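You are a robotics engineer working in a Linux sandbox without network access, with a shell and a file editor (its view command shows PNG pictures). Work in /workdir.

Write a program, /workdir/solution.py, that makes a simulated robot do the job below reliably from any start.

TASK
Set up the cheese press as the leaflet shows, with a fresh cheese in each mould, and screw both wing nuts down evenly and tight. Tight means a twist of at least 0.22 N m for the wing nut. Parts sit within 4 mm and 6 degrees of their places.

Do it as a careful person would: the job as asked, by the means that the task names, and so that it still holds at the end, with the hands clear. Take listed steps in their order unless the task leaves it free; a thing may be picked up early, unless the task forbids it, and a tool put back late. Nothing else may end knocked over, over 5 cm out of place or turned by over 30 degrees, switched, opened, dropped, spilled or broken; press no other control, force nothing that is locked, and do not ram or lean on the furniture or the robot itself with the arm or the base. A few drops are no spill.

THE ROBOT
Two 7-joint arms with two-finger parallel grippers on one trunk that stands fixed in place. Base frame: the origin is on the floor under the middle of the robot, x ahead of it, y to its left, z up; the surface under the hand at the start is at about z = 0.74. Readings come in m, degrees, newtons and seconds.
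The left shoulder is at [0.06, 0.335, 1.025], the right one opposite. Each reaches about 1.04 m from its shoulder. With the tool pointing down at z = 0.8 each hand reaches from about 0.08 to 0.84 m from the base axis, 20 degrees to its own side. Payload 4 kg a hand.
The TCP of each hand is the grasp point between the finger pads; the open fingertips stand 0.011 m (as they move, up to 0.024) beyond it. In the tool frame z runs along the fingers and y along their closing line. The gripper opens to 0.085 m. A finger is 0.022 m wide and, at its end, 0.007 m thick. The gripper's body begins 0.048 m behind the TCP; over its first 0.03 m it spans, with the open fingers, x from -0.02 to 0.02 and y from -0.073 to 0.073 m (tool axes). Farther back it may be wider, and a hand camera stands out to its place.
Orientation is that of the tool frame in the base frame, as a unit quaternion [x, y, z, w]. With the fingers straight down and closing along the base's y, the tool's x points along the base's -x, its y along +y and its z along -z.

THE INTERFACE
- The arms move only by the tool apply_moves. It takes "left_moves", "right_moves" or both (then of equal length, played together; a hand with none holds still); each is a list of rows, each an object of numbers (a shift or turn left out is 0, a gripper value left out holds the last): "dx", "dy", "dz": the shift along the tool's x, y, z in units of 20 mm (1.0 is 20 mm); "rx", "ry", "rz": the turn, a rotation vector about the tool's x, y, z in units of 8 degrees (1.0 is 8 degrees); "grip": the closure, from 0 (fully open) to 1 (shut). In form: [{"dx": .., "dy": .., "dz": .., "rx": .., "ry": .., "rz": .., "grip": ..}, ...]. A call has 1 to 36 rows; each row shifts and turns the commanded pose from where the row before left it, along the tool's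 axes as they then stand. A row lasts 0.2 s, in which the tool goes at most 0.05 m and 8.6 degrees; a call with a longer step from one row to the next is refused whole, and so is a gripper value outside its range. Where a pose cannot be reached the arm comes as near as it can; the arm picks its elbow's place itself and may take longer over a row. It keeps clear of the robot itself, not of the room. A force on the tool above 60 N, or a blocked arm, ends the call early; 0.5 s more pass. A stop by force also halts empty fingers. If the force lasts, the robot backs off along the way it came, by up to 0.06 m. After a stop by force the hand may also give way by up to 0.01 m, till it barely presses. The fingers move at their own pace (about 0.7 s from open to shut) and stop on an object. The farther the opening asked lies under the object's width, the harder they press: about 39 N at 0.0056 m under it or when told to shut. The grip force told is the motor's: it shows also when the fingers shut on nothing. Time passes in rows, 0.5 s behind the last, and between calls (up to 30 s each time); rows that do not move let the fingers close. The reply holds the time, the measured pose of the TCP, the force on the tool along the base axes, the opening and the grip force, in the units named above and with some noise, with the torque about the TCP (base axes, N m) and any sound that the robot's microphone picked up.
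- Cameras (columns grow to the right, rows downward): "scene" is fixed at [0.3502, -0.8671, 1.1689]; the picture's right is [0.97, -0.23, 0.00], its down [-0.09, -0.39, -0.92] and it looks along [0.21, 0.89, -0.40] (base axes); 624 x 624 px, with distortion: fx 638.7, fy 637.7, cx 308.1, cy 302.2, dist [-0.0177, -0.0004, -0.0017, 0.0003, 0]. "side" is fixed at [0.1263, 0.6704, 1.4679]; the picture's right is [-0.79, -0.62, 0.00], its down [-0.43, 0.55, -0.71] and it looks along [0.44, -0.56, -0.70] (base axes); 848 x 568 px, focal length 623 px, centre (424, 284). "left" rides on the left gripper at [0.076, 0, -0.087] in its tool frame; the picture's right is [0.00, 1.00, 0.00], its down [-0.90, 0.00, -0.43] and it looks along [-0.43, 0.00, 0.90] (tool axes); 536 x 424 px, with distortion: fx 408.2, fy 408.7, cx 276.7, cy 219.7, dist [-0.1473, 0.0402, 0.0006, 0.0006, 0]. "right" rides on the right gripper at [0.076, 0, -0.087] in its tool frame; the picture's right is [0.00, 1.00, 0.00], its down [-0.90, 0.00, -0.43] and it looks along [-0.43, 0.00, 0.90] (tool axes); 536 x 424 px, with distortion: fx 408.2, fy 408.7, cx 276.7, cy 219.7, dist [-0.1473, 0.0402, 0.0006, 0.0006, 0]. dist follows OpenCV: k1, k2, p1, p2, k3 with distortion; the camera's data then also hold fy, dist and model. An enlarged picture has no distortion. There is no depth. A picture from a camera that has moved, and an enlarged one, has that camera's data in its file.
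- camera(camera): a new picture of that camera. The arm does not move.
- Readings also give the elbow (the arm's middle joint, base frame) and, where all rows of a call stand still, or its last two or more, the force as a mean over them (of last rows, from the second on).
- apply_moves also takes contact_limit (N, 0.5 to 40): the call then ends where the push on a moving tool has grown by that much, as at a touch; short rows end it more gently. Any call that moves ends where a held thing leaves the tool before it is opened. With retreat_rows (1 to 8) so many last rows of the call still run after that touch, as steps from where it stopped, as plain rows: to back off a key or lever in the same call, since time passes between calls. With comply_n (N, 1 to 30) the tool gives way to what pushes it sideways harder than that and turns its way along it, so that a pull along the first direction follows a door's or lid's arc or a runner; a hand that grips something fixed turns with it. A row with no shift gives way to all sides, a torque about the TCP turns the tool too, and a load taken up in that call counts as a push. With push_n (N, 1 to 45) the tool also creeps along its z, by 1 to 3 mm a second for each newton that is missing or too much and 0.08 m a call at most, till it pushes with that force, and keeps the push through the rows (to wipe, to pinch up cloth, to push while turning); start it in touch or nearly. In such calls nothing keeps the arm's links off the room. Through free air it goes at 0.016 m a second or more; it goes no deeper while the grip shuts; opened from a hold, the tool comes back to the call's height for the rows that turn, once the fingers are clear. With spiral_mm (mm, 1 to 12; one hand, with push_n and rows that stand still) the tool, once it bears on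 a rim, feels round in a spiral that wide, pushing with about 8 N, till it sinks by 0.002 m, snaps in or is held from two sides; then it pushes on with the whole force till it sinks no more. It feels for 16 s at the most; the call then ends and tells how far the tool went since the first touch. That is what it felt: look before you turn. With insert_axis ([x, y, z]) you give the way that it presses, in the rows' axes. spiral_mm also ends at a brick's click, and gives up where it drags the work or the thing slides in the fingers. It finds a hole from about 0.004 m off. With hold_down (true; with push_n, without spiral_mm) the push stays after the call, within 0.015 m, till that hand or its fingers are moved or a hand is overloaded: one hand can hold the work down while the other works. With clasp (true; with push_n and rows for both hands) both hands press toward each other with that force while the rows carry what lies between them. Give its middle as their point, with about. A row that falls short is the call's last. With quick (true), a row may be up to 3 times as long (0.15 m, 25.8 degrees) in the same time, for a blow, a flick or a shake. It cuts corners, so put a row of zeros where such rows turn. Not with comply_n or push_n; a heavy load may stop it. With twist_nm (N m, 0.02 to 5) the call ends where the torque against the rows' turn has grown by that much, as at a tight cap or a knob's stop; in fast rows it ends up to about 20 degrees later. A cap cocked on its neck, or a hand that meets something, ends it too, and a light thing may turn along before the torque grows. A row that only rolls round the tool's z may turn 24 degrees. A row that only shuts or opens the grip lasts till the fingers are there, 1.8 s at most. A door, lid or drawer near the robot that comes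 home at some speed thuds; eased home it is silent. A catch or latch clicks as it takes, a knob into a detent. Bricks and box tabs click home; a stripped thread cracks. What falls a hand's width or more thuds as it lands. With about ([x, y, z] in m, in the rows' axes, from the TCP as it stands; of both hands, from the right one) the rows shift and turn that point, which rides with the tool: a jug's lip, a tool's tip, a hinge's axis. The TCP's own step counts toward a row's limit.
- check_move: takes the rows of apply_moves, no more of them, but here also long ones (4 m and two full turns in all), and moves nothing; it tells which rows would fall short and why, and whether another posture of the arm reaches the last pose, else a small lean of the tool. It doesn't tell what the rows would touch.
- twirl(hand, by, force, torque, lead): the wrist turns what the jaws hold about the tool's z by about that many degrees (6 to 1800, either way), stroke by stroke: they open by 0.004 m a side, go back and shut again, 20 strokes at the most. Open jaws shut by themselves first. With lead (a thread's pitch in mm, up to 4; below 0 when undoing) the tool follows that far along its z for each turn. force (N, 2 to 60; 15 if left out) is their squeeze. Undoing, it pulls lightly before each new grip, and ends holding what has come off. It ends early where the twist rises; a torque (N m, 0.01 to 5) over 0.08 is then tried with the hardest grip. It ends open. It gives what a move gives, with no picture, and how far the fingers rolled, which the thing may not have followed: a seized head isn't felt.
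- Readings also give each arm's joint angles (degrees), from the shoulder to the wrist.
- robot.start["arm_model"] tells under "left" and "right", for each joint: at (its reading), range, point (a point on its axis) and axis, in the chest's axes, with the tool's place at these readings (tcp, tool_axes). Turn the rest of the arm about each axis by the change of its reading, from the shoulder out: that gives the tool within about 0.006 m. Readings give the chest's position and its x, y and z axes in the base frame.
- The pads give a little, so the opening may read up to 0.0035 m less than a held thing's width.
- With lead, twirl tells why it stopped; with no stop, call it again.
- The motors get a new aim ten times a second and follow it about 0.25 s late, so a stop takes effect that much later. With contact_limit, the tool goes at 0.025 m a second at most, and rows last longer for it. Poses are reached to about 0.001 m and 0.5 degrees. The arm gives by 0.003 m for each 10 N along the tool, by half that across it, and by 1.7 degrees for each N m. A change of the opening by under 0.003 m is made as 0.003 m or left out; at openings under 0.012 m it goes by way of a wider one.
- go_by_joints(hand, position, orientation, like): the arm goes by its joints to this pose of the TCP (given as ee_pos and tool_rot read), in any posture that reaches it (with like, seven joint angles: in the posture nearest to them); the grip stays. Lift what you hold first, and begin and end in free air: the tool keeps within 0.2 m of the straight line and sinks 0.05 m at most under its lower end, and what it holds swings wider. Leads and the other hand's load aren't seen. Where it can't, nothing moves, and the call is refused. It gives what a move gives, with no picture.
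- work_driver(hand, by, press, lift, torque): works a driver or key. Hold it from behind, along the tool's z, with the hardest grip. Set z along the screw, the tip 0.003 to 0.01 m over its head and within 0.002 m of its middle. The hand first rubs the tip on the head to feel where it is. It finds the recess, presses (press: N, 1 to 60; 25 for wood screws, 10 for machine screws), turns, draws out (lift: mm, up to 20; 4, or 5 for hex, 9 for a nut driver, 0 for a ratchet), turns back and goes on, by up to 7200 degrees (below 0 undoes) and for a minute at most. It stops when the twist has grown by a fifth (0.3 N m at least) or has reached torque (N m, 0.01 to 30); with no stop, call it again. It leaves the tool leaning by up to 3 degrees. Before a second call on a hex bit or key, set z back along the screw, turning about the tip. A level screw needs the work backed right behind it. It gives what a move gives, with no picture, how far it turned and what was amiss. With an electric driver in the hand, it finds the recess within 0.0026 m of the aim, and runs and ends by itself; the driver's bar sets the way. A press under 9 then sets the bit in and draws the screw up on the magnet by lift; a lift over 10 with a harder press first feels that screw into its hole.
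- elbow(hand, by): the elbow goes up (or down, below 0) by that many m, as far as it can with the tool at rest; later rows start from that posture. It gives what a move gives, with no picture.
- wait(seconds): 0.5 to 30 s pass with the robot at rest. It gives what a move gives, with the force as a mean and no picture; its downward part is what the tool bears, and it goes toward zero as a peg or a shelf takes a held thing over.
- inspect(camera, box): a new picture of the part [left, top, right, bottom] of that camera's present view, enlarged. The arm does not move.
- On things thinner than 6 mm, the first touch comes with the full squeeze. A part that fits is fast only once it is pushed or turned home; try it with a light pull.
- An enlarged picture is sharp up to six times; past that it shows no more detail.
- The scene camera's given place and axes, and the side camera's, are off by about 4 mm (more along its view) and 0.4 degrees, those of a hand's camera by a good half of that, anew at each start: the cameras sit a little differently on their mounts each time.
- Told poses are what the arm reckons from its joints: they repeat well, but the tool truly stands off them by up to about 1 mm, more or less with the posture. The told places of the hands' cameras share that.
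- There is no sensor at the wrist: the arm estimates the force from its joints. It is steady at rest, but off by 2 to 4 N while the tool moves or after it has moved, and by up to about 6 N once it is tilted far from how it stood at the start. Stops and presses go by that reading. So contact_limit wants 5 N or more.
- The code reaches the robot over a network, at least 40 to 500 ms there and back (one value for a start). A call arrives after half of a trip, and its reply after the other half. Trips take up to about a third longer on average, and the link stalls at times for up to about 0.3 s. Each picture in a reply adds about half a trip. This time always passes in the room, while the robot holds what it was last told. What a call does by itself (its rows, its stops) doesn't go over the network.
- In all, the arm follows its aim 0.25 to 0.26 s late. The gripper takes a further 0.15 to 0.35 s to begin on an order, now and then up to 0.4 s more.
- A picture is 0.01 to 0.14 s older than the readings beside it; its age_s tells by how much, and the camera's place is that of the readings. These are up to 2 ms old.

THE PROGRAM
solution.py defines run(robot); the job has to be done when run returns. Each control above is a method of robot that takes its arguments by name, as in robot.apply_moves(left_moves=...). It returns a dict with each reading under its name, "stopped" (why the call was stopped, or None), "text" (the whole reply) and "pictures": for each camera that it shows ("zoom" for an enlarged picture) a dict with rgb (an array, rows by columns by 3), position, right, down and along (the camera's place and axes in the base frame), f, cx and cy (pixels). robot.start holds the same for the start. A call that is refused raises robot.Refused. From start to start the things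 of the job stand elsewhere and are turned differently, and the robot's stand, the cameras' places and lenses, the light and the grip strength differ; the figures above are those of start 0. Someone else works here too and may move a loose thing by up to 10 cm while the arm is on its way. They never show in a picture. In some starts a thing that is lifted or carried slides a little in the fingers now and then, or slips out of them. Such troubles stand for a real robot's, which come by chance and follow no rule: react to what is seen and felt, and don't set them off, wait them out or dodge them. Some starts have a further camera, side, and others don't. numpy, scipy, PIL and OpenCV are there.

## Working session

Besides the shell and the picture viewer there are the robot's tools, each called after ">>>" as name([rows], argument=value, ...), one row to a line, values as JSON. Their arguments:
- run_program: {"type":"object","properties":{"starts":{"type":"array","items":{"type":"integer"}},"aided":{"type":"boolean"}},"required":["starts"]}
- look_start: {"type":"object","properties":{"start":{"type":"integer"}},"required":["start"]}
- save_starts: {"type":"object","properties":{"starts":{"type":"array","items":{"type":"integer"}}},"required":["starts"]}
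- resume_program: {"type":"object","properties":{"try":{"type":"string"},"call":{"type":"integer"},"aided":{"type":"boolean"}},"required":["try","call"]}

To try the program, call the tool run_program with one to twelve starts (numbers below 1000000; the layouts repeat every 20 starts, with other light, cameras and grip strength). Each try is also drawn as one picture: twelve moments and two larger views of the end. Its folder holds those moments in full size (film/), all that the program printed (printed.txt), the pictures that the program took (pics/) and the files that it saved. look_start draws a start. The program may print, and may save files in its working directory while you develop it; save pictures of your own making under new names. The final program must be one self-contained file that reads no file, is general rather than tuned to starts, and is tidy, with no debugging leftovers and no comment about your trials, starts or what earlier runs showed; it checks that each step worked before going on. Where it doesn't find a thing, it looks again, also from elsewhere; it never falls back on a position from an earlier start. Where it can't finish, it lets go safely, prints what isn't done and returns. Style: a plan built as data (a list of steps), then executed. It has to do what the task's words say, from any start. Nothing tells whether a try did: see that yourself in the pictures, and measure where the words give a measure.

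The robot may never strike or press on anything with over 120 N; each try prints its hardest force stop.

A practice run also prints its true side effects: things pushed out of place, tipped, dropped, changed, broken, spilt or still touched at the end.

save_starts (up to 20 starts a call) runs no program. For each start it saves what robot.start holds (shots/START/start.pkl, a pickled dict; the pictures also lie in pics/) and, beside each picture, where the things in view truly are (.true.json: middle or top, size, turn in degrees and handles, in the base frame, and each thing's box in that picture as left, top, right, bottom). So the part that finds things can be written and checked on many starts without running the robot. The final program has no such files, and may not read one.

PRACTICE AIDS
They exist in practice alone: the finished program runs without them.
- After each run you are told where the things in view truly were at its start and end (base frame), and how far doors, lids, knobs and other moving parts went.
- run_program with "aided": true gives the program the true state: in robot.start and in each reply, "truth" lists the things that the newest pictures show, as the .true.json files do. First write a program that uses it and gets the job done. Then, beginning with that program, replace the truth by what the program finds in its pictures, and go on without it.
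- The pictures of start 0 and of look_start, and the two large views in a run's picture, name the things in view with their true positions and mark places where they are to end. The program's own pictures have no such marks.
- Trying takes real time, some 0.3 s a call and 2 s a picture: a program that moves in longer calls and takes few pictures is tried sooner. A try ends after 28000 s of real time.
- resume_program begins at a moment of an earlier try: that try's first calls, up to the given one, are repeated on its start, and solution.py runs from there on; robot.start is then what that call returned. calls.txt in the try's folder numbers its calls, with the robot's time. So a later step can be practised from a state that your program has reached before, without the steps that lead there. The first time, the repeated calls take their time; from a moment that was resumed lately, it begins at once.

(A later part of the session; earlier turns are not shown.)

```bash
cd /workdir; cat src/a_geometry.py src/b_parts.py
```

```text
"""Sets up the cheese press: finds every part with the hand cameras, stacks the parts in the
leaflet's order and screws both wing nuts down in turns until they are tight.

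Lengths are in metres and angles in degrees, except in the part models, which are in millimetres.
"""
import contextlib
import itertools
from collections import namedtuple

import cv2
import numpy as np
from scipy.spatial.transform import Rotation

MM = 0.001
TABLE = 0.74
X, Y, Z = np.eye(3)


class Trouble(Exception):
    """A step did not work out; it may be tried again."""


class GiveUp(Exception):
    """The job cannot go on."""


# ------------------------------------------------------------------------------------ geometry

def spin(axis, degrees):
    return cv2.Rodrigues(np.radians(degrees) * np.asarray(axis, float))[0]


def turn_of(matrix):
    """The rotation vector of a matrix, in degrees."""
    return np.degrees(Rotation.from_matrix(matrix).as_rotvec())


def wrap(angle, period=360.0):
    return (angle + period / 2) % period - period / 2


def bearing(vector):
    return np.degrees(np.arctan2(vector[1], vector[0]))


def norm(vector):
    return np.linalg.norm(vector, axis=-1)


def unit(vector):
    return vector / np.maximum(norm(vector), 1e-12)[..., None]


def level(vector):
    return np.array([vector[0], vector[1], 0.0])


class Pose:
    """A frame: its origin p and its axes, the columns of R."""

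    def __init__(self, p=(0, 0, 0), R=np.eye(3)):
        self.p, self.R = np.array(p, float), R

    @staticmethod
    def flat(x, y, z, yaw=0.0):
        return Pose((x, y, z), spin(Z, yaw))

    def __matmul__(self, other):
        return Pose(self(other.p), self.R @ other.R)

    def __call__(self, points):
        return points @ self.R.T + self.p

    def local(self, points):
        return (points - self.p) @ self.R

    def inverse(self):
        return Pose(-self.p @ self.R, self.R.T)

    def shifted(self, shift):
        return Pose(self.p + shift, self.R)

    def turned(self, vector, about=None):
        """Turned by a rotation vector in degrees, about its origin or another point."""
        R = spin(vector, 1.0)
        about = self.p if about is None else about
        return Pose(about + R @ (self.p - about), R @ self.R)

    @property
    def yaw(self):
        return bearing(self.R[:, 0])

    @property
    def tilt(self):
        return np.degrees(np.arccos(np.clip(self.R[2, 2], -1, 1)))


class Prism:
    """A convex outline drawn out along z."""

    def __init__(self, outline, low, high, pose):
        sides = np.roll(outline, -1, 0) - outline
        normals = unit(np.c_[sides[:, 1], -sides[:, 0]])
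        normals *= np.sign(((outline - outline.mean(0)) * normals).sum(1))[:, None]
        self.normals = np.vstack([np.c_[normals, np.zeros(len(normals))], Z, -Z])
        self.offsets = np.r_[(normals * outline).sum(1), high, -low]
        self.pose = pose

    def distance(self, points):
        return (self.pose.local(points) @ self.normals.T - self.offsets).max(1)

    def chord(self, points, eye):
        """The share of each line from a point to the eye that runs inside."""
        points, eye = self.pose.local(points), self.pose.local(eye)
        rate = (eye - points) @ self.normals.T
        rate[np.abs(rate) < 1e-12] = 1e-12
        cut = (self.offsets - points @ self.normals.T) / rate
        enter = np.where(rate < 0, cut, 0).max(1).clip(0)
        return (np.where(rate > 0, cut, 1).min(1) - enter).clip(0)


class Drum:
    """An upright cylinder, hollow if it has a bore."""

    def __init__(self, centre, radius, low, high, bore):
        self.centre, self.radius, self.low, self.high, self.bore = centre, radius, low, high, bore

    def distance(self, points):
        radii, heights = norm(points[:, :2] - self.centre), points[:, 2]
        return np.max([radii - self.radius, (self.bore or -1) - radii, self.low - heights, heights - self.high], 0)

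    def chord(self, points, eye):
        ray = eye - points
        rise = np.where(np.abs(ray[:, 2]) < 1e-12, 1e-12, ray[:, 2])
        ends = np.sort((np.array([self.low, self.high]) - points[:, 2:]) / rise[:, None], 1).clip(0, 1)
        start, run = points[:, :2] - self.centre, ray[:, :2]
        square = (run ** 2).sum(1) + 1e-16
        middle = -(start * run).sum(1) / square

        def inside(radius):
            half = np.sqrt((middle ** 2 - ((start ** 2).sum(1) - radius ** 2) / square).clip(0))
            return (np.minimum(middle + half, ends[:, 1]) - np.maximum(middle - half, ends[:, 0])).clip(0)

        return inside(self.radius) - inside(self.bore)


def rectangle(length, width, at=(0, 0)):
    return np.array([(-1, -1), (1, -1), (1, 1), (-1, 1)]) * (length / 2, width / 2) + at


class Shape:
    """A model in millimetres: edges to look for, solids that hide edges, and points to keep clear of."""

    def __init__(self, spacing):
        self.spacing = spacing
        self.edges = np.zeros((0, 7))
        self.skin, self.bounds = np.zeros((0, 3)), None
        self.middle = self.size = None
        self.walls, self.solids = [], []

    def add_edges(self, points, tangents, weight):
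        if weight:
            rows = np.c_[points * MM, np.broadcast_to(tangents, points.shape), np.full(len(points), weight)]
            self.edges = np.vstack([self.edges, rows])

    def line(self, start, end, weight=1.0, pose=Pose()):
        start, end = pose(np.array(start, float)), pose(np.array(end, float))
        count = max(1, round(norm(end - start) / self.spacing))
        self.add_edges(start + (end - start) * ((np.arange(count) + 0.5) / count)[:, None], unit(end - start), weight)
        return self

    def loop(self, outline, z, weight=1.0, pose=Pose()):
        for a, b in zip(outline, np.roll(outline, -1, 0)):
            self.line((*a, z), (*b, z), weight, pose)
        return self

    def ring(self, radius, z, weight=1.0, at=(0, 0)):
        angle = np.linspace(0, 2 * np.pi, max(16, round(2 * np.pi * radius / self.spacing)), endpoint=False)
        c, s = np.cos(angle), np.sin(angle)
        self.add_edges(np.c_[at[0] + radius * c, at[1] + radius * s, z + 0 * c], np.c_[-s, c, 0 * c], weight)
        return self

    def prism(self, outline, low, high, top=1.0, foot=0.4, pose=Pose()):
        outline = np.array(outline, float)
        self.solids.append(Prism(outline * MM, low * MM, high * MM, Pose(pose.p * MM, pose.R)))
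        self.loop(outline, high, top, pose).loop(outline, low, foot, pose)
        for corner in outline:
            self.line((*corner, low), (*corner, high), min(top, foot), pose)
        rim = np.vstack([np.linspace(a, b, int(norm(b - a) / 5) + 1, endpoint=False)
                         for a, b in zip(outline, np.roll(outline, -1, 0))])
        grid = np.mgrid[rim[:, 0].min():rim[:, 0].max():7, rim[:, 1].min():rim[:, 1].max():7].reshape(2, -1).T
        face = [q for q in grid if cv2.pointPolygonTest(outline.astype(np.float32), tuple(q), False) > 0]
        self.add_skin(rim, low, high, face, pose)
        return self

    def block(self, length, width, low, high, weight=1.0, at=(0, 0)):
        """A wooden block with its edges chamfered by 2 mm."""
        self.prism(rectangle(length, width, at), low + 2, high - 2, top=weight, foot=weight / 2)
        return self.prism(rectangle(length - 4, width - 4, at), high - 2, high, top=weight / 2, foot=0)

    def drum(self, radius, low, high, top=1.0, foot=0.4, side=0.7, bore=0.0, at=(0, 0)):
        self.solids.append(Drum(np.array(at) * MM, radius * MM, low * MM, high * MM, bore * MM))
        self.ring(radius, high, top, at).ring(radius, low, foot, at)
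        if side:
            count = max(1, round((high - low) / self.spacing))
            heights = low + (high - low) * (np.arange(count) + 0.5) / count
            self.walls.append((np.array(at) * MM, radius * MM, heights * MM, side))
        circles = []
        for r in np.arange(radius, bore, -6):
            angle = np.linspace(0, 2 * np.pi, int(r * 1.4) + 4, endpoint=False)
            circles.append(np.c_[np.cos(angle), np.sin(angle)] * r + at)
        self.add_skin(circles[0], low, high, np.vstack(circles), Pose())
        return self

    def add_skin(self, rim, low, high, face, pose):
        layers = [np.c_[rim, np.full(len(rim), z)] for z in np.linspace(low, high, int((high - low) / 12) + 2)]
        layers.append(np.c_[np.reshape(face, (-1, 2)), np.full(len(face), high)])
        self.skin = np.vstack([self.skin, pose(np.vstack(layers)) * MM])
        self.bounds = np.array([self.skin.min(0), self.skin.max(0)])
        self.middle, self.size = self.bounds.mean(0), np.ptp(self.bounds, axis=0)

    def outline(self, eye):
        """Points, tangents and weights of the edges, with the round walls' outlines as seen from eye."""
        rows = [self.edges]
        for centre, radius, heights, weight in self.walls:
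            distance = norm(eye[:2] - centre)
            if distance > 1.5 * radius:
                for sign in (-1, 1):
                    angle = np.radians(bearing(eye[:2] - centre)) + sign * np.arccos(radius / distance)
                    x, y = centre + radius * np.array([np.cos(angle), np.sin(angle)])
                    rows.append(np.array([(x, y, z, 0, 0, 1, weight) for z in heights]))
        rows = np.vstack(rows)
        return rows[:, :3], rows[:, 3:6], rows[:, 6]

    def may_hide(self, points, eye):
        """Whether the box round the shape meets the box round the lines of sight, up to the shape's top."""
        if not len(self.skin):
            return bool(self.solids)
        low, high = self.bounds
        tops = points + (eye - points) * ((high[2] - points[:, 2:]) / (eye[2] - points[:, 2:])).clip(0, 1)
        ends = np.vstack([points, tops if eye[2] > high[2] else eye])
        return (ends.min(0) < high).all() and (ends.max(0) > low).all()

    def distance(self, points):
        """How far the nearest of the points is from the shape, below 0 if it is inside."""
        return min(solid.distance(points).min() for solid in self.solids)

    def depth_inside(self, points, eye):
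        """How far the line of sight from each point runs through this shape."""
        return sum(solid.chord(points, eye) for solid in self.solids) * norm(eye - points)


# --------------------------------------------------------------------------------------- parts

ROD = 0.115
RODS = np.outer((-1, 1), ROD * X)
ROD_TOP = 0.158
WING = [(7.5, 2), (18, 5), (24, 14), (23, 22), (16, 23), (7.5, 11.6)]
THREAD_PITCH = 0.00125


def base_shape():
    shape = Shape(5).block(290, 136, 0, 26)
    shape.spacing = 2.5
    for at in itertools.product((-55, 55), (-54, 54)):
        shape.block(28, 10, 24, 34, 0.7, at)
    for side in (-1, 1):
        shape.block(10, 36, 24, 34, 0.7, (side * 97.5, 0))
        shape.drum(7, 26, 33, top=0, foot=0, side=0, at=(side * 115, 0))
        shape.drum(4, 33, 157, top=0, foot=0, side=0.6, at=(side * 115, 0)).ring(3, 158, 1.0, (side * 115, 0))
    return shape


def pan_shape():
    shape = Shape(4).prism(rectangle(182, 94), 1, 3, top=0, foot=0.3)
    for side in (-1, 1):
        shape.prism(rectangle(182, 2, (0, side * 46)), 3, 19, top=0, foot=0)
        shape.prism(rectangle(2, 90, (side * 90, 0)), 3, 19, top=0, foot=0)
    return shape.loop(rectangle(182, 94), 19).loop(rectangle(178, 90), 19, 0.6).loop(rectangle(178, 90), 3, 0.6)


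def board_shape():
    shape = Shape(3.5).prism(rectangle(173, 85), 0, 8)
    for x in (-46, 46):
        shape.drum(35, 8, 13, top=0.8, foot=0.4, side=0, bore=32, at=(x, 0))
        shape.ring(32, 13, 0.8, (x, 0)).ring(32, 8, 0.4, (x, 0))
    return shape.drum(7, 8, 35, top=0.5, foot=0.3, side=0.5).ring(6, 36, 0.5)


def bar_shape():
    shape = Shape(4).prism(rectangle(276, 34), 0, 20)
    shape.spacing = 1.3
    return shape.ring(5.2, 20, 1.0, (-115, 0)).ring(5.2, 20, 1.0, (115, 0))


def nut_shape():
    shape = Shape(1.3).drum(9, 0, 10.6, bore=4.2, foot=0.7).ring(4.2, 10.6)
    for side in (-1, 1):
        shape.prism(np.array(WING) * (side, 1), -2, 2, top=1, foot=1, pose=Pose(R=spin(X, 90)))
    return shape


def rest_shape():
    shape = Shape(2.5).block(92, 44, 0, 8)
    for x in (-25, 25):
        shape.drum(8.5, 8, 17, top=0, foot=0, side=0, at=(x, 0)).drum(3, 17, 22, top=0.6, foot=0, side=0, at=(x, 0))
    return shape


def leaflet_shape():
    shape = Shape(7).line((-210, 0, 1), (210, 0, 1))
    card = Pose(R=spin(X, 63))
    shape.prism(rectangle(420, 297, (0, 148.5)), -2, 0, top=0, foot=0, pose=card)
    for x in (-210, 210):
        shape.line((x, 0, 0), (x, 297, 0), 1.0, card)
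    return shape


# How a part's frame sits over the table in the ways that it may rest. A nut may lie on its hub with
# its wings level, or have rolled onto one wing tip, or have slumped onto both.
UPRIGHT = Pose()
ON_POST = Pose((0, 0, 0.017))
NUT_LYING = Pose((0, -0.011, 0.009), spin(X, -90))
NUT_ROLLED = Pose(NUT_LYING.p, NUT_LYING.R)
NUT_SLUMPED = Pose((0, -0.0096, 0.013), spin(X, -119.5))

# A colour is brightness, red over green and green over blue, in logs and relative to the table.
Colour = namedtuple("Colour", "mean spread spots")


class Kind:
    """A sort of thing. Its period is the turn after which it looks the same, or 0 if it is round; its rests
    are how it is laid out, and its tumbles how else it may lie after a fall."""

    def __init__(self, name, shape, period, colours=(), rests=(UPRIGHT,), tilts=()):
        self.name, self.shape, self.period, self.colours, self.rests = name, shape, period, colours, rests
        self.tumbles = [self.tipped(tilt) for tilt in tilts]

    def tipped(self, tilt):
        R = spin(X, -tilt)
        return Pose((0, -(R @ self.shape.middle)[1], -(self.shape.skin @ R[2]).min()), R)


def spots_round(radius, z, at=(0, 0)):
    return [(at[0] + radius * np.cos(a), at[1] + radius * np.sin(a), z) for a in np.arange(8) * np.pi / 4]


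def spots_over(xs, ys, z):
    return list(itertools.product(xs, ys, [z]))


ORANGE = (0.14, 0.135, 0.16), (0.25, 0.06, 0.11)
DARK_WOOD = (-0.45, 0.19, 0.0), (0.3, 0.1, 0.17)
BLACK = (-1.9, 0.35, 0.1), (0.6, 0.4, 0.5)
WHITE = (0.6, -0.2, -0.28), (0.45, 0.1, 0.12)
BRASS = (-0.25, 0.13, 1.2), (0.95, 0.17, 0.58)
BARE_TABLE = (-0.1, 0.02, 0.02), (0.4, 0.09, 0.1)

BASE = Kind("base", base_shape(), 180, [
    Colour(*ORANGE, spots_over((-130, -80, -30, 30, 80, 130), (-55, -30, 30, 55), 26)),
    Colour(*DARK_WOOD, spots_over((-55, 55), (-54, 54), 34) + spots_over((-97.5, 97.5), (0,), 34))])
PAN = Kind("whey pan", pan_shape(), 180, [
    Colour((0.4, -0.15, -0.27), (0.6, 0.17, 0.15), spots_over((-75, -40, 0, 40, 75), (-30, 0, 30), 4))])
BOARD = Kind("draining board", board_shape(), 180, [
    Colour((0.48, -0.02, 0.01), (0.25, 0.07, 0.09), spots_over((-78, -46, -18, 18, 46, 78), (-35, -5, 5, 35), 8))])
MOULD = Kind("mould", Shape(2.5).drum(30, 0, 50, bore=27.6).ring(27.6, 50).ring(27.6, 0, 0.4), 0, [
    Colour((0.5, -0.2, -0.28), (0.55, 0.12, 0.15), spots_round(27.5, 50))], tilts=(30, 60, 90))
CHEESE = Kind("cheese", Shape(2.5).drum(25.5, 2, 42, top=0.6).drum(23, 42, 44, foot=0, side=0), 0, [
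    Colour((0.7, -0.13, 0.04), (0.25, 0.08, 0.11), spots_round(17, 44) + spots_round(7, 44))], tilts=(30, 60, 90))
FOLLOWER = Kind("follower", Shape(2).drum(26, 0, 12).drum(8, 12, 29, top=0.5).ring(6, 31), 0, [
    Colour((0.42, 0.0, 0.05), (0.2, 0.05, 0.08), spots_round(19, 12)), Colour(*BARE_TABLE, spots_round(36, 0))],
    tilts=(30, 60, 90, 112, 135, 160))
PUSHER = Kind("pusher block", Shape(2).drum(19, 0, 30, bore=9.5).ring(9.5, 30), 0, [
    Colour(*DARK_WOOD, spots_round(14, 30)), Colour(*BLACK, spots_round(3, 30)), Colour(*BARE_TABLE, spots_round(34, 0))],
    tilts=(30, 60, 90))
BAR = Kind("crossbar", bar_shape(), 180, [
    Colour(*ORANGE, spots_over((-130, -90, -45, 0, 45, 90, 130), (-9, 9), 20)),
    Colour((-1.2, 0.3, 0.3), (0.8, 0.4, 0.5), spots_over((-115, 115), (0,), 20))], tilts=(90,))
WASHER = Kind("washer", Shape(1.3).drum(14, 0, 4, bore=4.5).ring(4.5, 4), 0, [
    Colour((0.4, -0.16, -0.26), (0.65, 0.17, 0.14), spots_round(9, 4))], (ON_POST, UPRIGHT), (30, 60))
NUT = Kind("wing nut", nut_shape(), 180, [
    Colour(*BRASS, spots_over((-18, 18), (0,), 15) + spots_over((-14, -7, 7, 14), (0,), 8.5))],
    (NUT_LYING, NUT_SLUMPED, UPRIGHT))
REST = Kind("washer rest", rest_shape(), 180)
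LEAFLET = Kind("leaflet", leaflet_shape(), 360, [
    Colour(*WHITE, spots_over(range(-200, 201, 25), (6,), 4)),
    Colour(*BARE_TABLE, spots_over((-225, 225), (5, 10), 4) + spots_over((-150, -50, 50, 150), (-10,), 4))])
ROD_END = Kind("rod", Shape(0.8).drum(4, -28, -1, top=0.3, foot=0, side=0.5).ring(3, 0), 0)


# ------------------------------------------------------------------------------- the hand's body

FULL_OPENING = 0.0853
PAD_HALF = 0.011
WRIST = 0.3094


def fingertip(opening):
    """How far the fingertips stand beyond the TCP."""
    return np.sqrt(0.057 ** 2 - max(opening / 2 - 0.0063, 0) ** 2) - 0.033


def hand_boxes(opening):
    """Boxes (lowest and highest corner, tool frame) that cover the hand; the first two are the pads."""
    half, tip = opening / 2, fingertip(opening)
    fingers = [((-PAD_HALF, half, tip - 0.0375), (PAD_HALF, half + 0.007, tip)),
               ((-0.008, half + 0.007, tip - 0.041), (0.008, half + 0.0135, tip - 0.007)),
               ((-0.019, half, -0.048), (0.019, half + 0.029, tip - 0.039)),
               ((-0.019, 0.0, -0.1), (0.019, 0.063 + 0.26 * half, -0.045))]
    boxes = []
    for low, high in fingers:
        boxes += [(low, high), ((low[0], -high[1], low[2]), (high[0], -low[1], high[2]))]
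    return np.array(boxes + [((-0.038, -0.038, -0.135), (0.038, 0.038, -0.078)),
                             ((-0.054, -0.018, -0.125), (-0.03, 0.018, -0.081)),
                             ((0.03, -0.016, -0.12), (0.099, 0.016, -0.082)),
                             ((-0.046, -0.046, -0.172), (0.078, 0.046, -0.133)),
                             ((-0.048, -0.048, -0.35), (0.048, 0.048, -0.17))])


BOX_MARGINS = np.array([1, 1, 1.5, 1.5, 3, 3, 5, 5, 6, 6, 7, 10, 18]) * MM


def finger_shape(opening):
    """The fingers as they block the hand camera's view."""
    shape = Shape(1)
    for low, high in hand_boxes(opening)[:8]:
        outline = rectangle(*(high - low + 0.0016)[:2], (high + low)[:2] / 2)
        shape.solids.append(Prism(outline, low[2], high[2] + 0.0008, Pose()))
    return shape


def pad_strips(opening):
    """The light strips on the pads' sides that face the camera."""
    shape, half, tip = Shape(1.2), opening / MM / 2, fingertip(opening) / MM
    for side in (-1, 1):
        inner, outer = side * (half + 1.4), side * (half + 6.5)
        outline = (inner, 3.2), (outer, 3.2), (outer, 37.2), (inner, 37.2)
        corners = [(11.2, y, tip - back) for y, back in outline]
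        for a, b, weight in zip(corners, np.roll(corners, -1, 0), (4, 1, 4, 1)):
            shape.line(a, b, weight)
    return shape
```

```bash
cd /workdir; cat src/c_vision.py
```

```text
# -------------------------------------------------------------------------------------- vision

Fit = namedtuple("Fit", "pose quality seen doubt")


def freedom(shifts=(), turns=(), lever=(0, 0, 0)):
    """The ways a pose may be off, each at its full range: shifts, and turns about a point lever behind it."""
    rows = [(*shift, 0, 0, 0) for shift in shifts] + [(*np.cross(np.radians(turn), lever), *turn) for turn in turns]
    return np.array(rows, float)


def displaced(pose, twist):
    return pose.turned(twist[3:]).shifted(twist[:3])


def motions(free, levers):
    return free[:, None, :3] + np.cross(np.radians(free[:, None, 3:]), levers)


def doubt_of(shape, pose, free, firmness):
    """How far the shape's edges may be off, in the mean."""
    moves = motions(free, shape.edges[:, :3] @ pose.R.T)
    metric = np.einsum("inc,jnc->ij", moves, moves) / moves.shape[1]
    return np.sqrt(np.trace(np.linalg.solve(firmness + 3 * np.eye(len(free)), metric)))


def sample(image, pixels):
    shape = pixels.shape[:-1]
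    pixels = pixels.astype(np.float32).reshape(shape[0], -1, 2)
    values = cv2.remap(image, pixels, None, cv2.INTER_LINEAR, borderMode=cv2.BORDER_REPLICATE)
    return values.reshape(shape + image.shape[2:])


def edge_field(image, floor):
    """Each pixel's edge as a vector at twice the angle of its normal, near unit length where it is clear."""
    dx, dy = (cv2.Sobel(image, -1, *order) / 8 for order in ((1, 0), (0, 1)))
    xx, yy, xy = (dx * dx).sum(2), (dy * dy).sum(2), (dx * dy).sum(2)
    return np.dstack([xx - yy, 2 * xy]) / (xx + yy + floor ** 2)[..., None]


def doubled(normals):
    return np.c_[normals[:, 0] ** 2 - normals[:, 1] ** 2, 2 * normals[:, 0] * normals[:, 1]]


def camera_pose(picture):
    u, _, v = np.linalg.svd(np.c_[picture["right"], picture["down"], picture["along"]])
    return Pose(picture["position"], u @ v)


class Sight:
    """What the camera of a picture can see from a pose; screens are the (shape, pose) pairs in its way."""

    def __init__(self, picture, camera, screens=()):
        self.camera, self.screens = camera, list(screens)
        self.focal = np.array([picture["f"], picture.get("fy", picture["f"])])
        self.centre = np.array([picture["cx"], picture["cy"]]) - 0.5
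        self.lens = picture.get("dist", np.zeros(5))
        self.size = np.array(picture["rgb"].shape[1::-1])

    def project(self, points):
        local = self.camera.local(points)
        flat = (local[..., :2] / np.maximum(local[..., 2:], 0.01)).clip(-1.3, 1.3)
        x, y = flat[..., 0], flat[..., 1]
        square = x * x + y * y
        k1, k2, p1, p2, k3 = self.lens
        bent = flat * (1 + square * (k1 + square * (k2 + square * k3)))[..., None]
        bent += np.stack([2 * p1 * x * y + p2 * (square + 2 * x * x), p1 * (square + 2 * y * y) + 2 * p2 * x * y], -1)
        return bent * self.focal + self.centre

    def framed(self, pixels, margin=4):
        return ((pixels > margin) & (pixels < self.size - 1 - margin)).all(-1)

    def shows(self, points, screens=()):
        shown = self.framed(self.project(points))
        for shape, pose in [*self.screens, *screens]:
            if not shown.any():
                break
            ends, eye = pose.local(points[shown]), pose.local(self.camera.p)
            if shape.may_hide(ends, eye):
                shown[shown] = shape.depth_inside(ends, eye) < 0.0008
        return shown


class View(Sight):
    """A sight with its picture."""

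    def __init__(self, picture, camera, screens=()):
        super().__init__(picture, camera, screens)
        self.rgb = cv2.GaussianBlur(picture["rgb"].astype(np.float32), (0, 0), 0.8)
        self.image = np.log(self.rgb + 40)
        self.floor = max(0.02, 3 * np.median(norm(cv2.Sobel(self.image, -1, 1, 0) / 8)))
        self.field = edge_field(self.image, 1.5 * self.floor)

    def colours(self):
        """The picture in the terms of a Colour: the many brown pixels give the table's own."""
        logs = np.log(self.rgb + 8)
        colours = np.dstack([logs.mean(2), -np.diff(logs, axis=2)])
        brown = ((colours > (3.9, 0.08, 0.12)) & (colours < (5.4, 0.38, 0.55))).all(2)
        return colours - (np.median(colours[brown], 0) if brown.any() else 0)


def likeness(colours, colour):
    """From 0 to 1, how well colours match, allowing for the darker, warmer light in the shade."""
    off, shade = (colours - colour.mean) / colour.spread, np.array([-0.25, 0.1, 0.12]) / colour.spread
    distance = (off ** 2).sum(-1) - (off @ shade) ** 2 / (1 + shade @ shade)
    return (1 + distance / 6) ** -3.0


class Trace:
    """The visible edges of a posed shape in one view, and how they move in it with the pose."""

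    def __init__(self, view, shape, pose, free, screens):
        points, tangents, weights = shape.outline(pose.local(view.camera.p))
        points, tangents = pose(points), tangents @ pose.R.T
        shown = view.shows(points, [(shape, pose), *screens])
        self.view, self.points, self.tangents, self.weights = view, points[shown], tangents[shown], weights[shown]
        self.origin, self.free = pose, free
        self.slack = np.hypot(0.7, 0.00025 * view.focal[0] / max(norm(view.camera.p - pose.p), 0.08))
        self.place(pose)

    def place(self, pose):
        move = pose @ self.origin.inverse()
        points, project = move(self.points), self.view.project
        self.pixels = project(points)
        self.along = unit(project(points + self.tangents @ move.R.T * 1e-4) - self.pixels)
        self.normals = self.along[:, ::-1] * (1, -1)
        self.flow = (project(points + 0.01 * motions(self.free, points - pose.p)) - self.pixels) / 0.01
        self.slopes = (self.flow * self.normals).sum(2).T

    def firmness(self, shares=1.0):
        return (self.slopes.T * self.weights * shares) @ self.slopes / (3 * self.slack ** 2)

    def vote(self, steps, blur):
        """For each trial step in the free ways, the weight of the edges that land on an edge of the picture."""
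        field = cv2.GaussianBlur(self.view.field, (0, 0), blur)
        keep = slice(None, None, len(self.weights) // 250 + 1)
        pixels = self.pixels[keep] + np.tensordot(steps, self.flow[:, keep], 1)
        return (sample(field, pixels) * doubled(self.normals[keep])).sum(2) @ self.weights[keep] * keep.step

    def match(self, window):
        """The distance in pixels from each edge to the nearest clear one in the picture, and how clear that is."""
        offsets = np.arange(-2 * window - 1, 2 * window + 1.1, 0.5)
        across = self.pixels[:, None] + offsets[:, None] * self.normals[:, None]
        profile = sum(sample(self.view.image, across + t * self.along[:, None]) for t in (-2, -1, 0, 1, 2)) / 5
        step = norm(profile[:, 2:] - profile[:, :-2])
        left, middle, right = step[:, :-2], step[:, 1:-1], step[:, 2:]
        clear = middle ** 2 / (middle ** 2 + self.view.floor ** 2) * ((middle >= left) & (middle > right))
        clear *= np.sqrt(middle / (middle.max(1, keepdims=True) + 1e-9))
        best = (clear * np.exp(-0.5 * (offsets[2:-2] / window) ** 2)).argmax(1)
        at = np.arange(len(best)), best
        fraction = (left[at] - right[at]) / np.minimum(left[at] - 2 * middle[at] + right[at], -1e-9) / 2
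        return offsets[2:-2][best] + 0.5 * fraction.clip(-1, 1), clear[at]


def trial_steps(slopes, weights):
    """A grid over the free ways, dense where they move the edges much, and its spacing in pixels."""
    strengths, ways = np.linalg.eigh((slopes.T * weights) @ slopes / weights.sum())
    spans, spacing = np.sqrt(strengths.clip(0)), 1.0
    while np.prod(2 * np.round(spans / spacing) + 1) > 4000:
        spacing *= 1.2
    counts = np.round(spans / spacing).astype(int)
    axes = [np.arange(-n, n + 1) / max(n, 1) for n in counts]
    return np.stack(np.meshgrid(*axes), -1).reshape(-1, len(axes)) @ ways.T, spacing


def settle(views, shape, guess, free, screens, step, window):
    """Draws the shape's edges onto the pictures' edges, from the guess moved by step."""
    traces = [Trace(view, shape, displaced(guess, step @ free), free, screens) for view in views]
    traces = [trace for trace in traces if len(trace.weights)]
    if not traces:
        return Fit(guess, 0.0, 0.0, np.inf)
    for narrowing in (1.0, 0.7, 0.5, 0.3, 0.0, 0.0, 0.0):
        firmness, pull, hits = 0.0, -3.0 * step, 0.0
        for trace in traces:
            trace.place(displaced(guess, step @ free))
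            width = max(trace.slack, narrowing * window)
            gaps, clear = trace.match(width + 0.5)
            shares = clear / (1 + (gaps / width / 1.5) ** 2) ** 2
            firmness += trace.firmness(shares)
            pull += (trace.slopes.T * trace.weights * shares) @ gaps / (3 * trace.slack ** 2)
            hits += (trace.weights * clear) @ np.exp(-0.5 * (gaps / trace.slack) ** 2)
        step = step + np.linalg.solve(firmness + 3 * np.eye(len(free)), pull)
    seen = sum(trace.weights.sum() for trace in traces)
    return Fit(displaced(guess, step @ free), hits / (seen + 3), seen / shape.edges[:, 6].sum(),
               doubt_of(shape, guess, free, firmness))


def fit(views, shape, guess, free, screens=()):
    """The pose near the guess at which the shape's edges best match the views."""
    traces = [Trace(view, shape, guess, free, screens) for view in views]
    traces = [trace for trace in traces if len(trace.weights) > 5]
    if not traces:
        return Fit(guess, 0.0, 0.0, np.inf)
    steps, spacing = trial_steps(np.vstack([t.slopes for t in traces]), np.hstack([t.weights for t in traces]))
    votes = sum(trace.vote(steps, 0.6 * spacing) for trace in traces)
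    views = [trace.view for trace in traces]
    fits = [settle(views, shape, guess, free, screens, 0 * steps[0], 3.0)]
    for _ in range(3):
        step = steps[votes.argmax()]
        fits.append(settle(views, shape, guess, free, screens, step, 1.5 * spacing + 1))
        votes[np.abs((steps - step) @ traces[0].slopes.T).mean(1) < spacing + 1] = -np.inf
    return max(fits, key=lambda found: found.quality)


def on_table(kind, rest, shift, turn):
    """The freedom of a part that rests on something level."""
    return freedom([shift * X, shift * Y], [turn * Z] if kind.period or rest.tilt else [])


def anyhow(kind, pose, shift, turn):
    """The freedom of a part that lies on anything and at any tilt."""
    axes = pose.R.T[:3 if kind.period else 2]
    return freedom(shift * np.eye(3), turn * axes, -pose.R @ kind.shape.middle)


class Chart:
    """Pictures from above, redrawn on level planes, in which parts are searched all over."""

    CELL = 0.0025

    def __init__(self, views, low, high):
        self.views, self.low = views, np.array(low)
        axes = [np.arange(a, b, self.CELL) for a, b in zip(low, high)]
        self.grid = np.stack(np.meshgrid(*axes), -1)
        self.layers, self.planes = [], {}
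        for view in views:
            u, v = np.meshgrid(*(np.arange(0, n, 4) for n in view.size))
            rays = np.dstack([(np.dstack([u, v]) - view.centre) / view.focal, np.ones(u.shape)]).reshape(-1, 3)
            ends = view.camera(rays * 0.25)
            free = view.shows(ends).reshape(u.shape) | ~view.framed(view.project(ends)).reshape(u.shape)
            free = cv2.resize(cv2.erode(free.astype(np.float32), np.ones((5, 5))), tuple(map(int, view.size)))
            self.layers.append(np.dstack([cv2.GaussianBlur(view.image, (0, 0), 0.6), view.colours(), free]))

    def plane(self, z):
        """The edge field, the colours and what is seen at all, for things at height z."""
        if z not in self.planes:
            points = np.dstack([self.grid, np.full(self.grid.shape[:2], TABLE + z)])
            total = np.zeros(self.grid.shape[:2] + (6,), np.float32)
            for view, layer in zip(self.views, self.layers):
                pixels = view.project(points)
                inside = view.framed(pixels)
                if inside.any():
                    box = np.ix_(*(np.flatnonzero(inside.any(axis)) for axis in (1, 0)))
                    drawn = np.dstack([sample(part.copy(), pixels[box]) for part in (layer[..., :3], layer[..., 3:])])
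                    weight = inside[box] * drawn[..., 6] / (0.1 + norm((pixels[box] - view.centre) / view.focal) ** 2)
                    field = edge_field(drawn[..., :3].copy(), 2.2 * view.floor)
                    total[box] += np.dstack([field, drawn[..., 3:6], np.ones(weight.shape)]) * weight[..., None]
            mean = total[..., :5] / np.maximum(total[..., 5:], 1e-6)
            self.planes[z] = cv2.GaussianBlur(mean[..., :2], (0, 0), 0.7), mean[..., 2:], total[..., 5] > 0.1
        return self.planes[z]

    def gather(self, image, points, values):
        """At each cell, the sum over the points of their values times the image at their offset."""
        cells = np.round(points[:, :2] / self.CELL).astype(int)
        reach = np.abs(cells).max(0)
        stamp = np.zeros((2 * reach[1] + 1, 2 * reach[0] + 1, values.shape[1]), np.float32)
        np.add.at(stamp, tuple((cells + reach).T[::-1]), values)
        padded = cv2.copyMakeBorder(image, *map(int, reach[[1, 1, 0, 0]]), cv2.BORDER_CONSTANT)
        return cv2.matchTemplate(padded, stamp, cv2.TM_CCORR)

    def tints(self, kind, rest, raised):
        """The spots of a part's colours, each with the likeness to that colour at their height."""
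        patches = [(colour, raised(np.array(colour.spots) * MM)) for colour in kind.colours]
        if rest in kind.tumbles:
            skin = raised(kind.shape.skin)
            patches = [(kind.colours[0], skin[skin[:, 2] >= np.quantile(skin[:, 2], 0.8)])]
        for colour, spots in patches[:1] if raised.p[2] > rest.p[2] else patches:
            _, colours, known = self.plane(np.round(spots[:, 2].mean() / 0.004) * 0.004)
            yield (likeness(colours, colour) * known).astype(np.float32), spots

    def search(self, kind, rest, count, lift=0.0):
        """Places where the kind may rest in this way, so high over the table, with their scores."""
        tints = list(self.tints(kind, rest, rest.shifted(lift * Z)))
        rest = rest.shifted(lift * Z)
        points, tangents, weights = kind.shape.outline(rest.local(Z))
        shown = kind.shape.depth_inside(points, rest.local(Z)) < 0.0008
        points, tangents = rest(points), tangents @ rest.R.T
        shown &= (np.abs(tangents[:, 2]) < 0.6) & (weights >= 0.5) & (points[:, 2] < lift + 0.07)
        points, tangents, weights = points[shown], tangents[shown], weights[shown] / weights[shown].sum()
        heights = np.round(points[:, 2] / 0.004) * 0.004
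        radius = norm(points[:, :2]).max()
        period = 360 if rest.tilt else kind.period
        yaws = np.arange(0, period, np.degrees(2.4 * self.CELL / radius)) if period else [0.0]
        if kind is LEAFLET:
            yaws = np.arange(-120, -59, 2.0)
        best, best_yaw = np.zeros(self.grid.shape[:2]), np.zeros(self.grid.shape[:2])
        for yaw in yaws:
            turn = Pose(R=spin(Z, yaw))
            stamps = -doubled(unit(turn(tangents)[:, :2])) * weights[:, None]
            edges = sum(self.gather(self.plane(z)[0], turn(points[heights == z]), stamps[heights == z])
                        for z in np.unique(heights))
            tones = [self.gather(image, turn(spots), np.full((len(spots), 1), 1 / len(spots))) for image, spots in tints]
            score = edges * np.prod(np.add(tones, 0.02), 0) ** (1 / len(tones))
            best_yaw[score > best] = yaw
            best = np.maximum(best, score)
        found = []
        for _ in range(count):
            cell = np.unravel_index(best.argmax(), best.shape)
            found.append((best[cell], Pose.flat(*self.grid[cell], TABLE, best_yaw[cell]) @ rest))
            best[norm(self.grid - self.grid[cell]) < min(radius, 0.03)] = 0
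        return found
```

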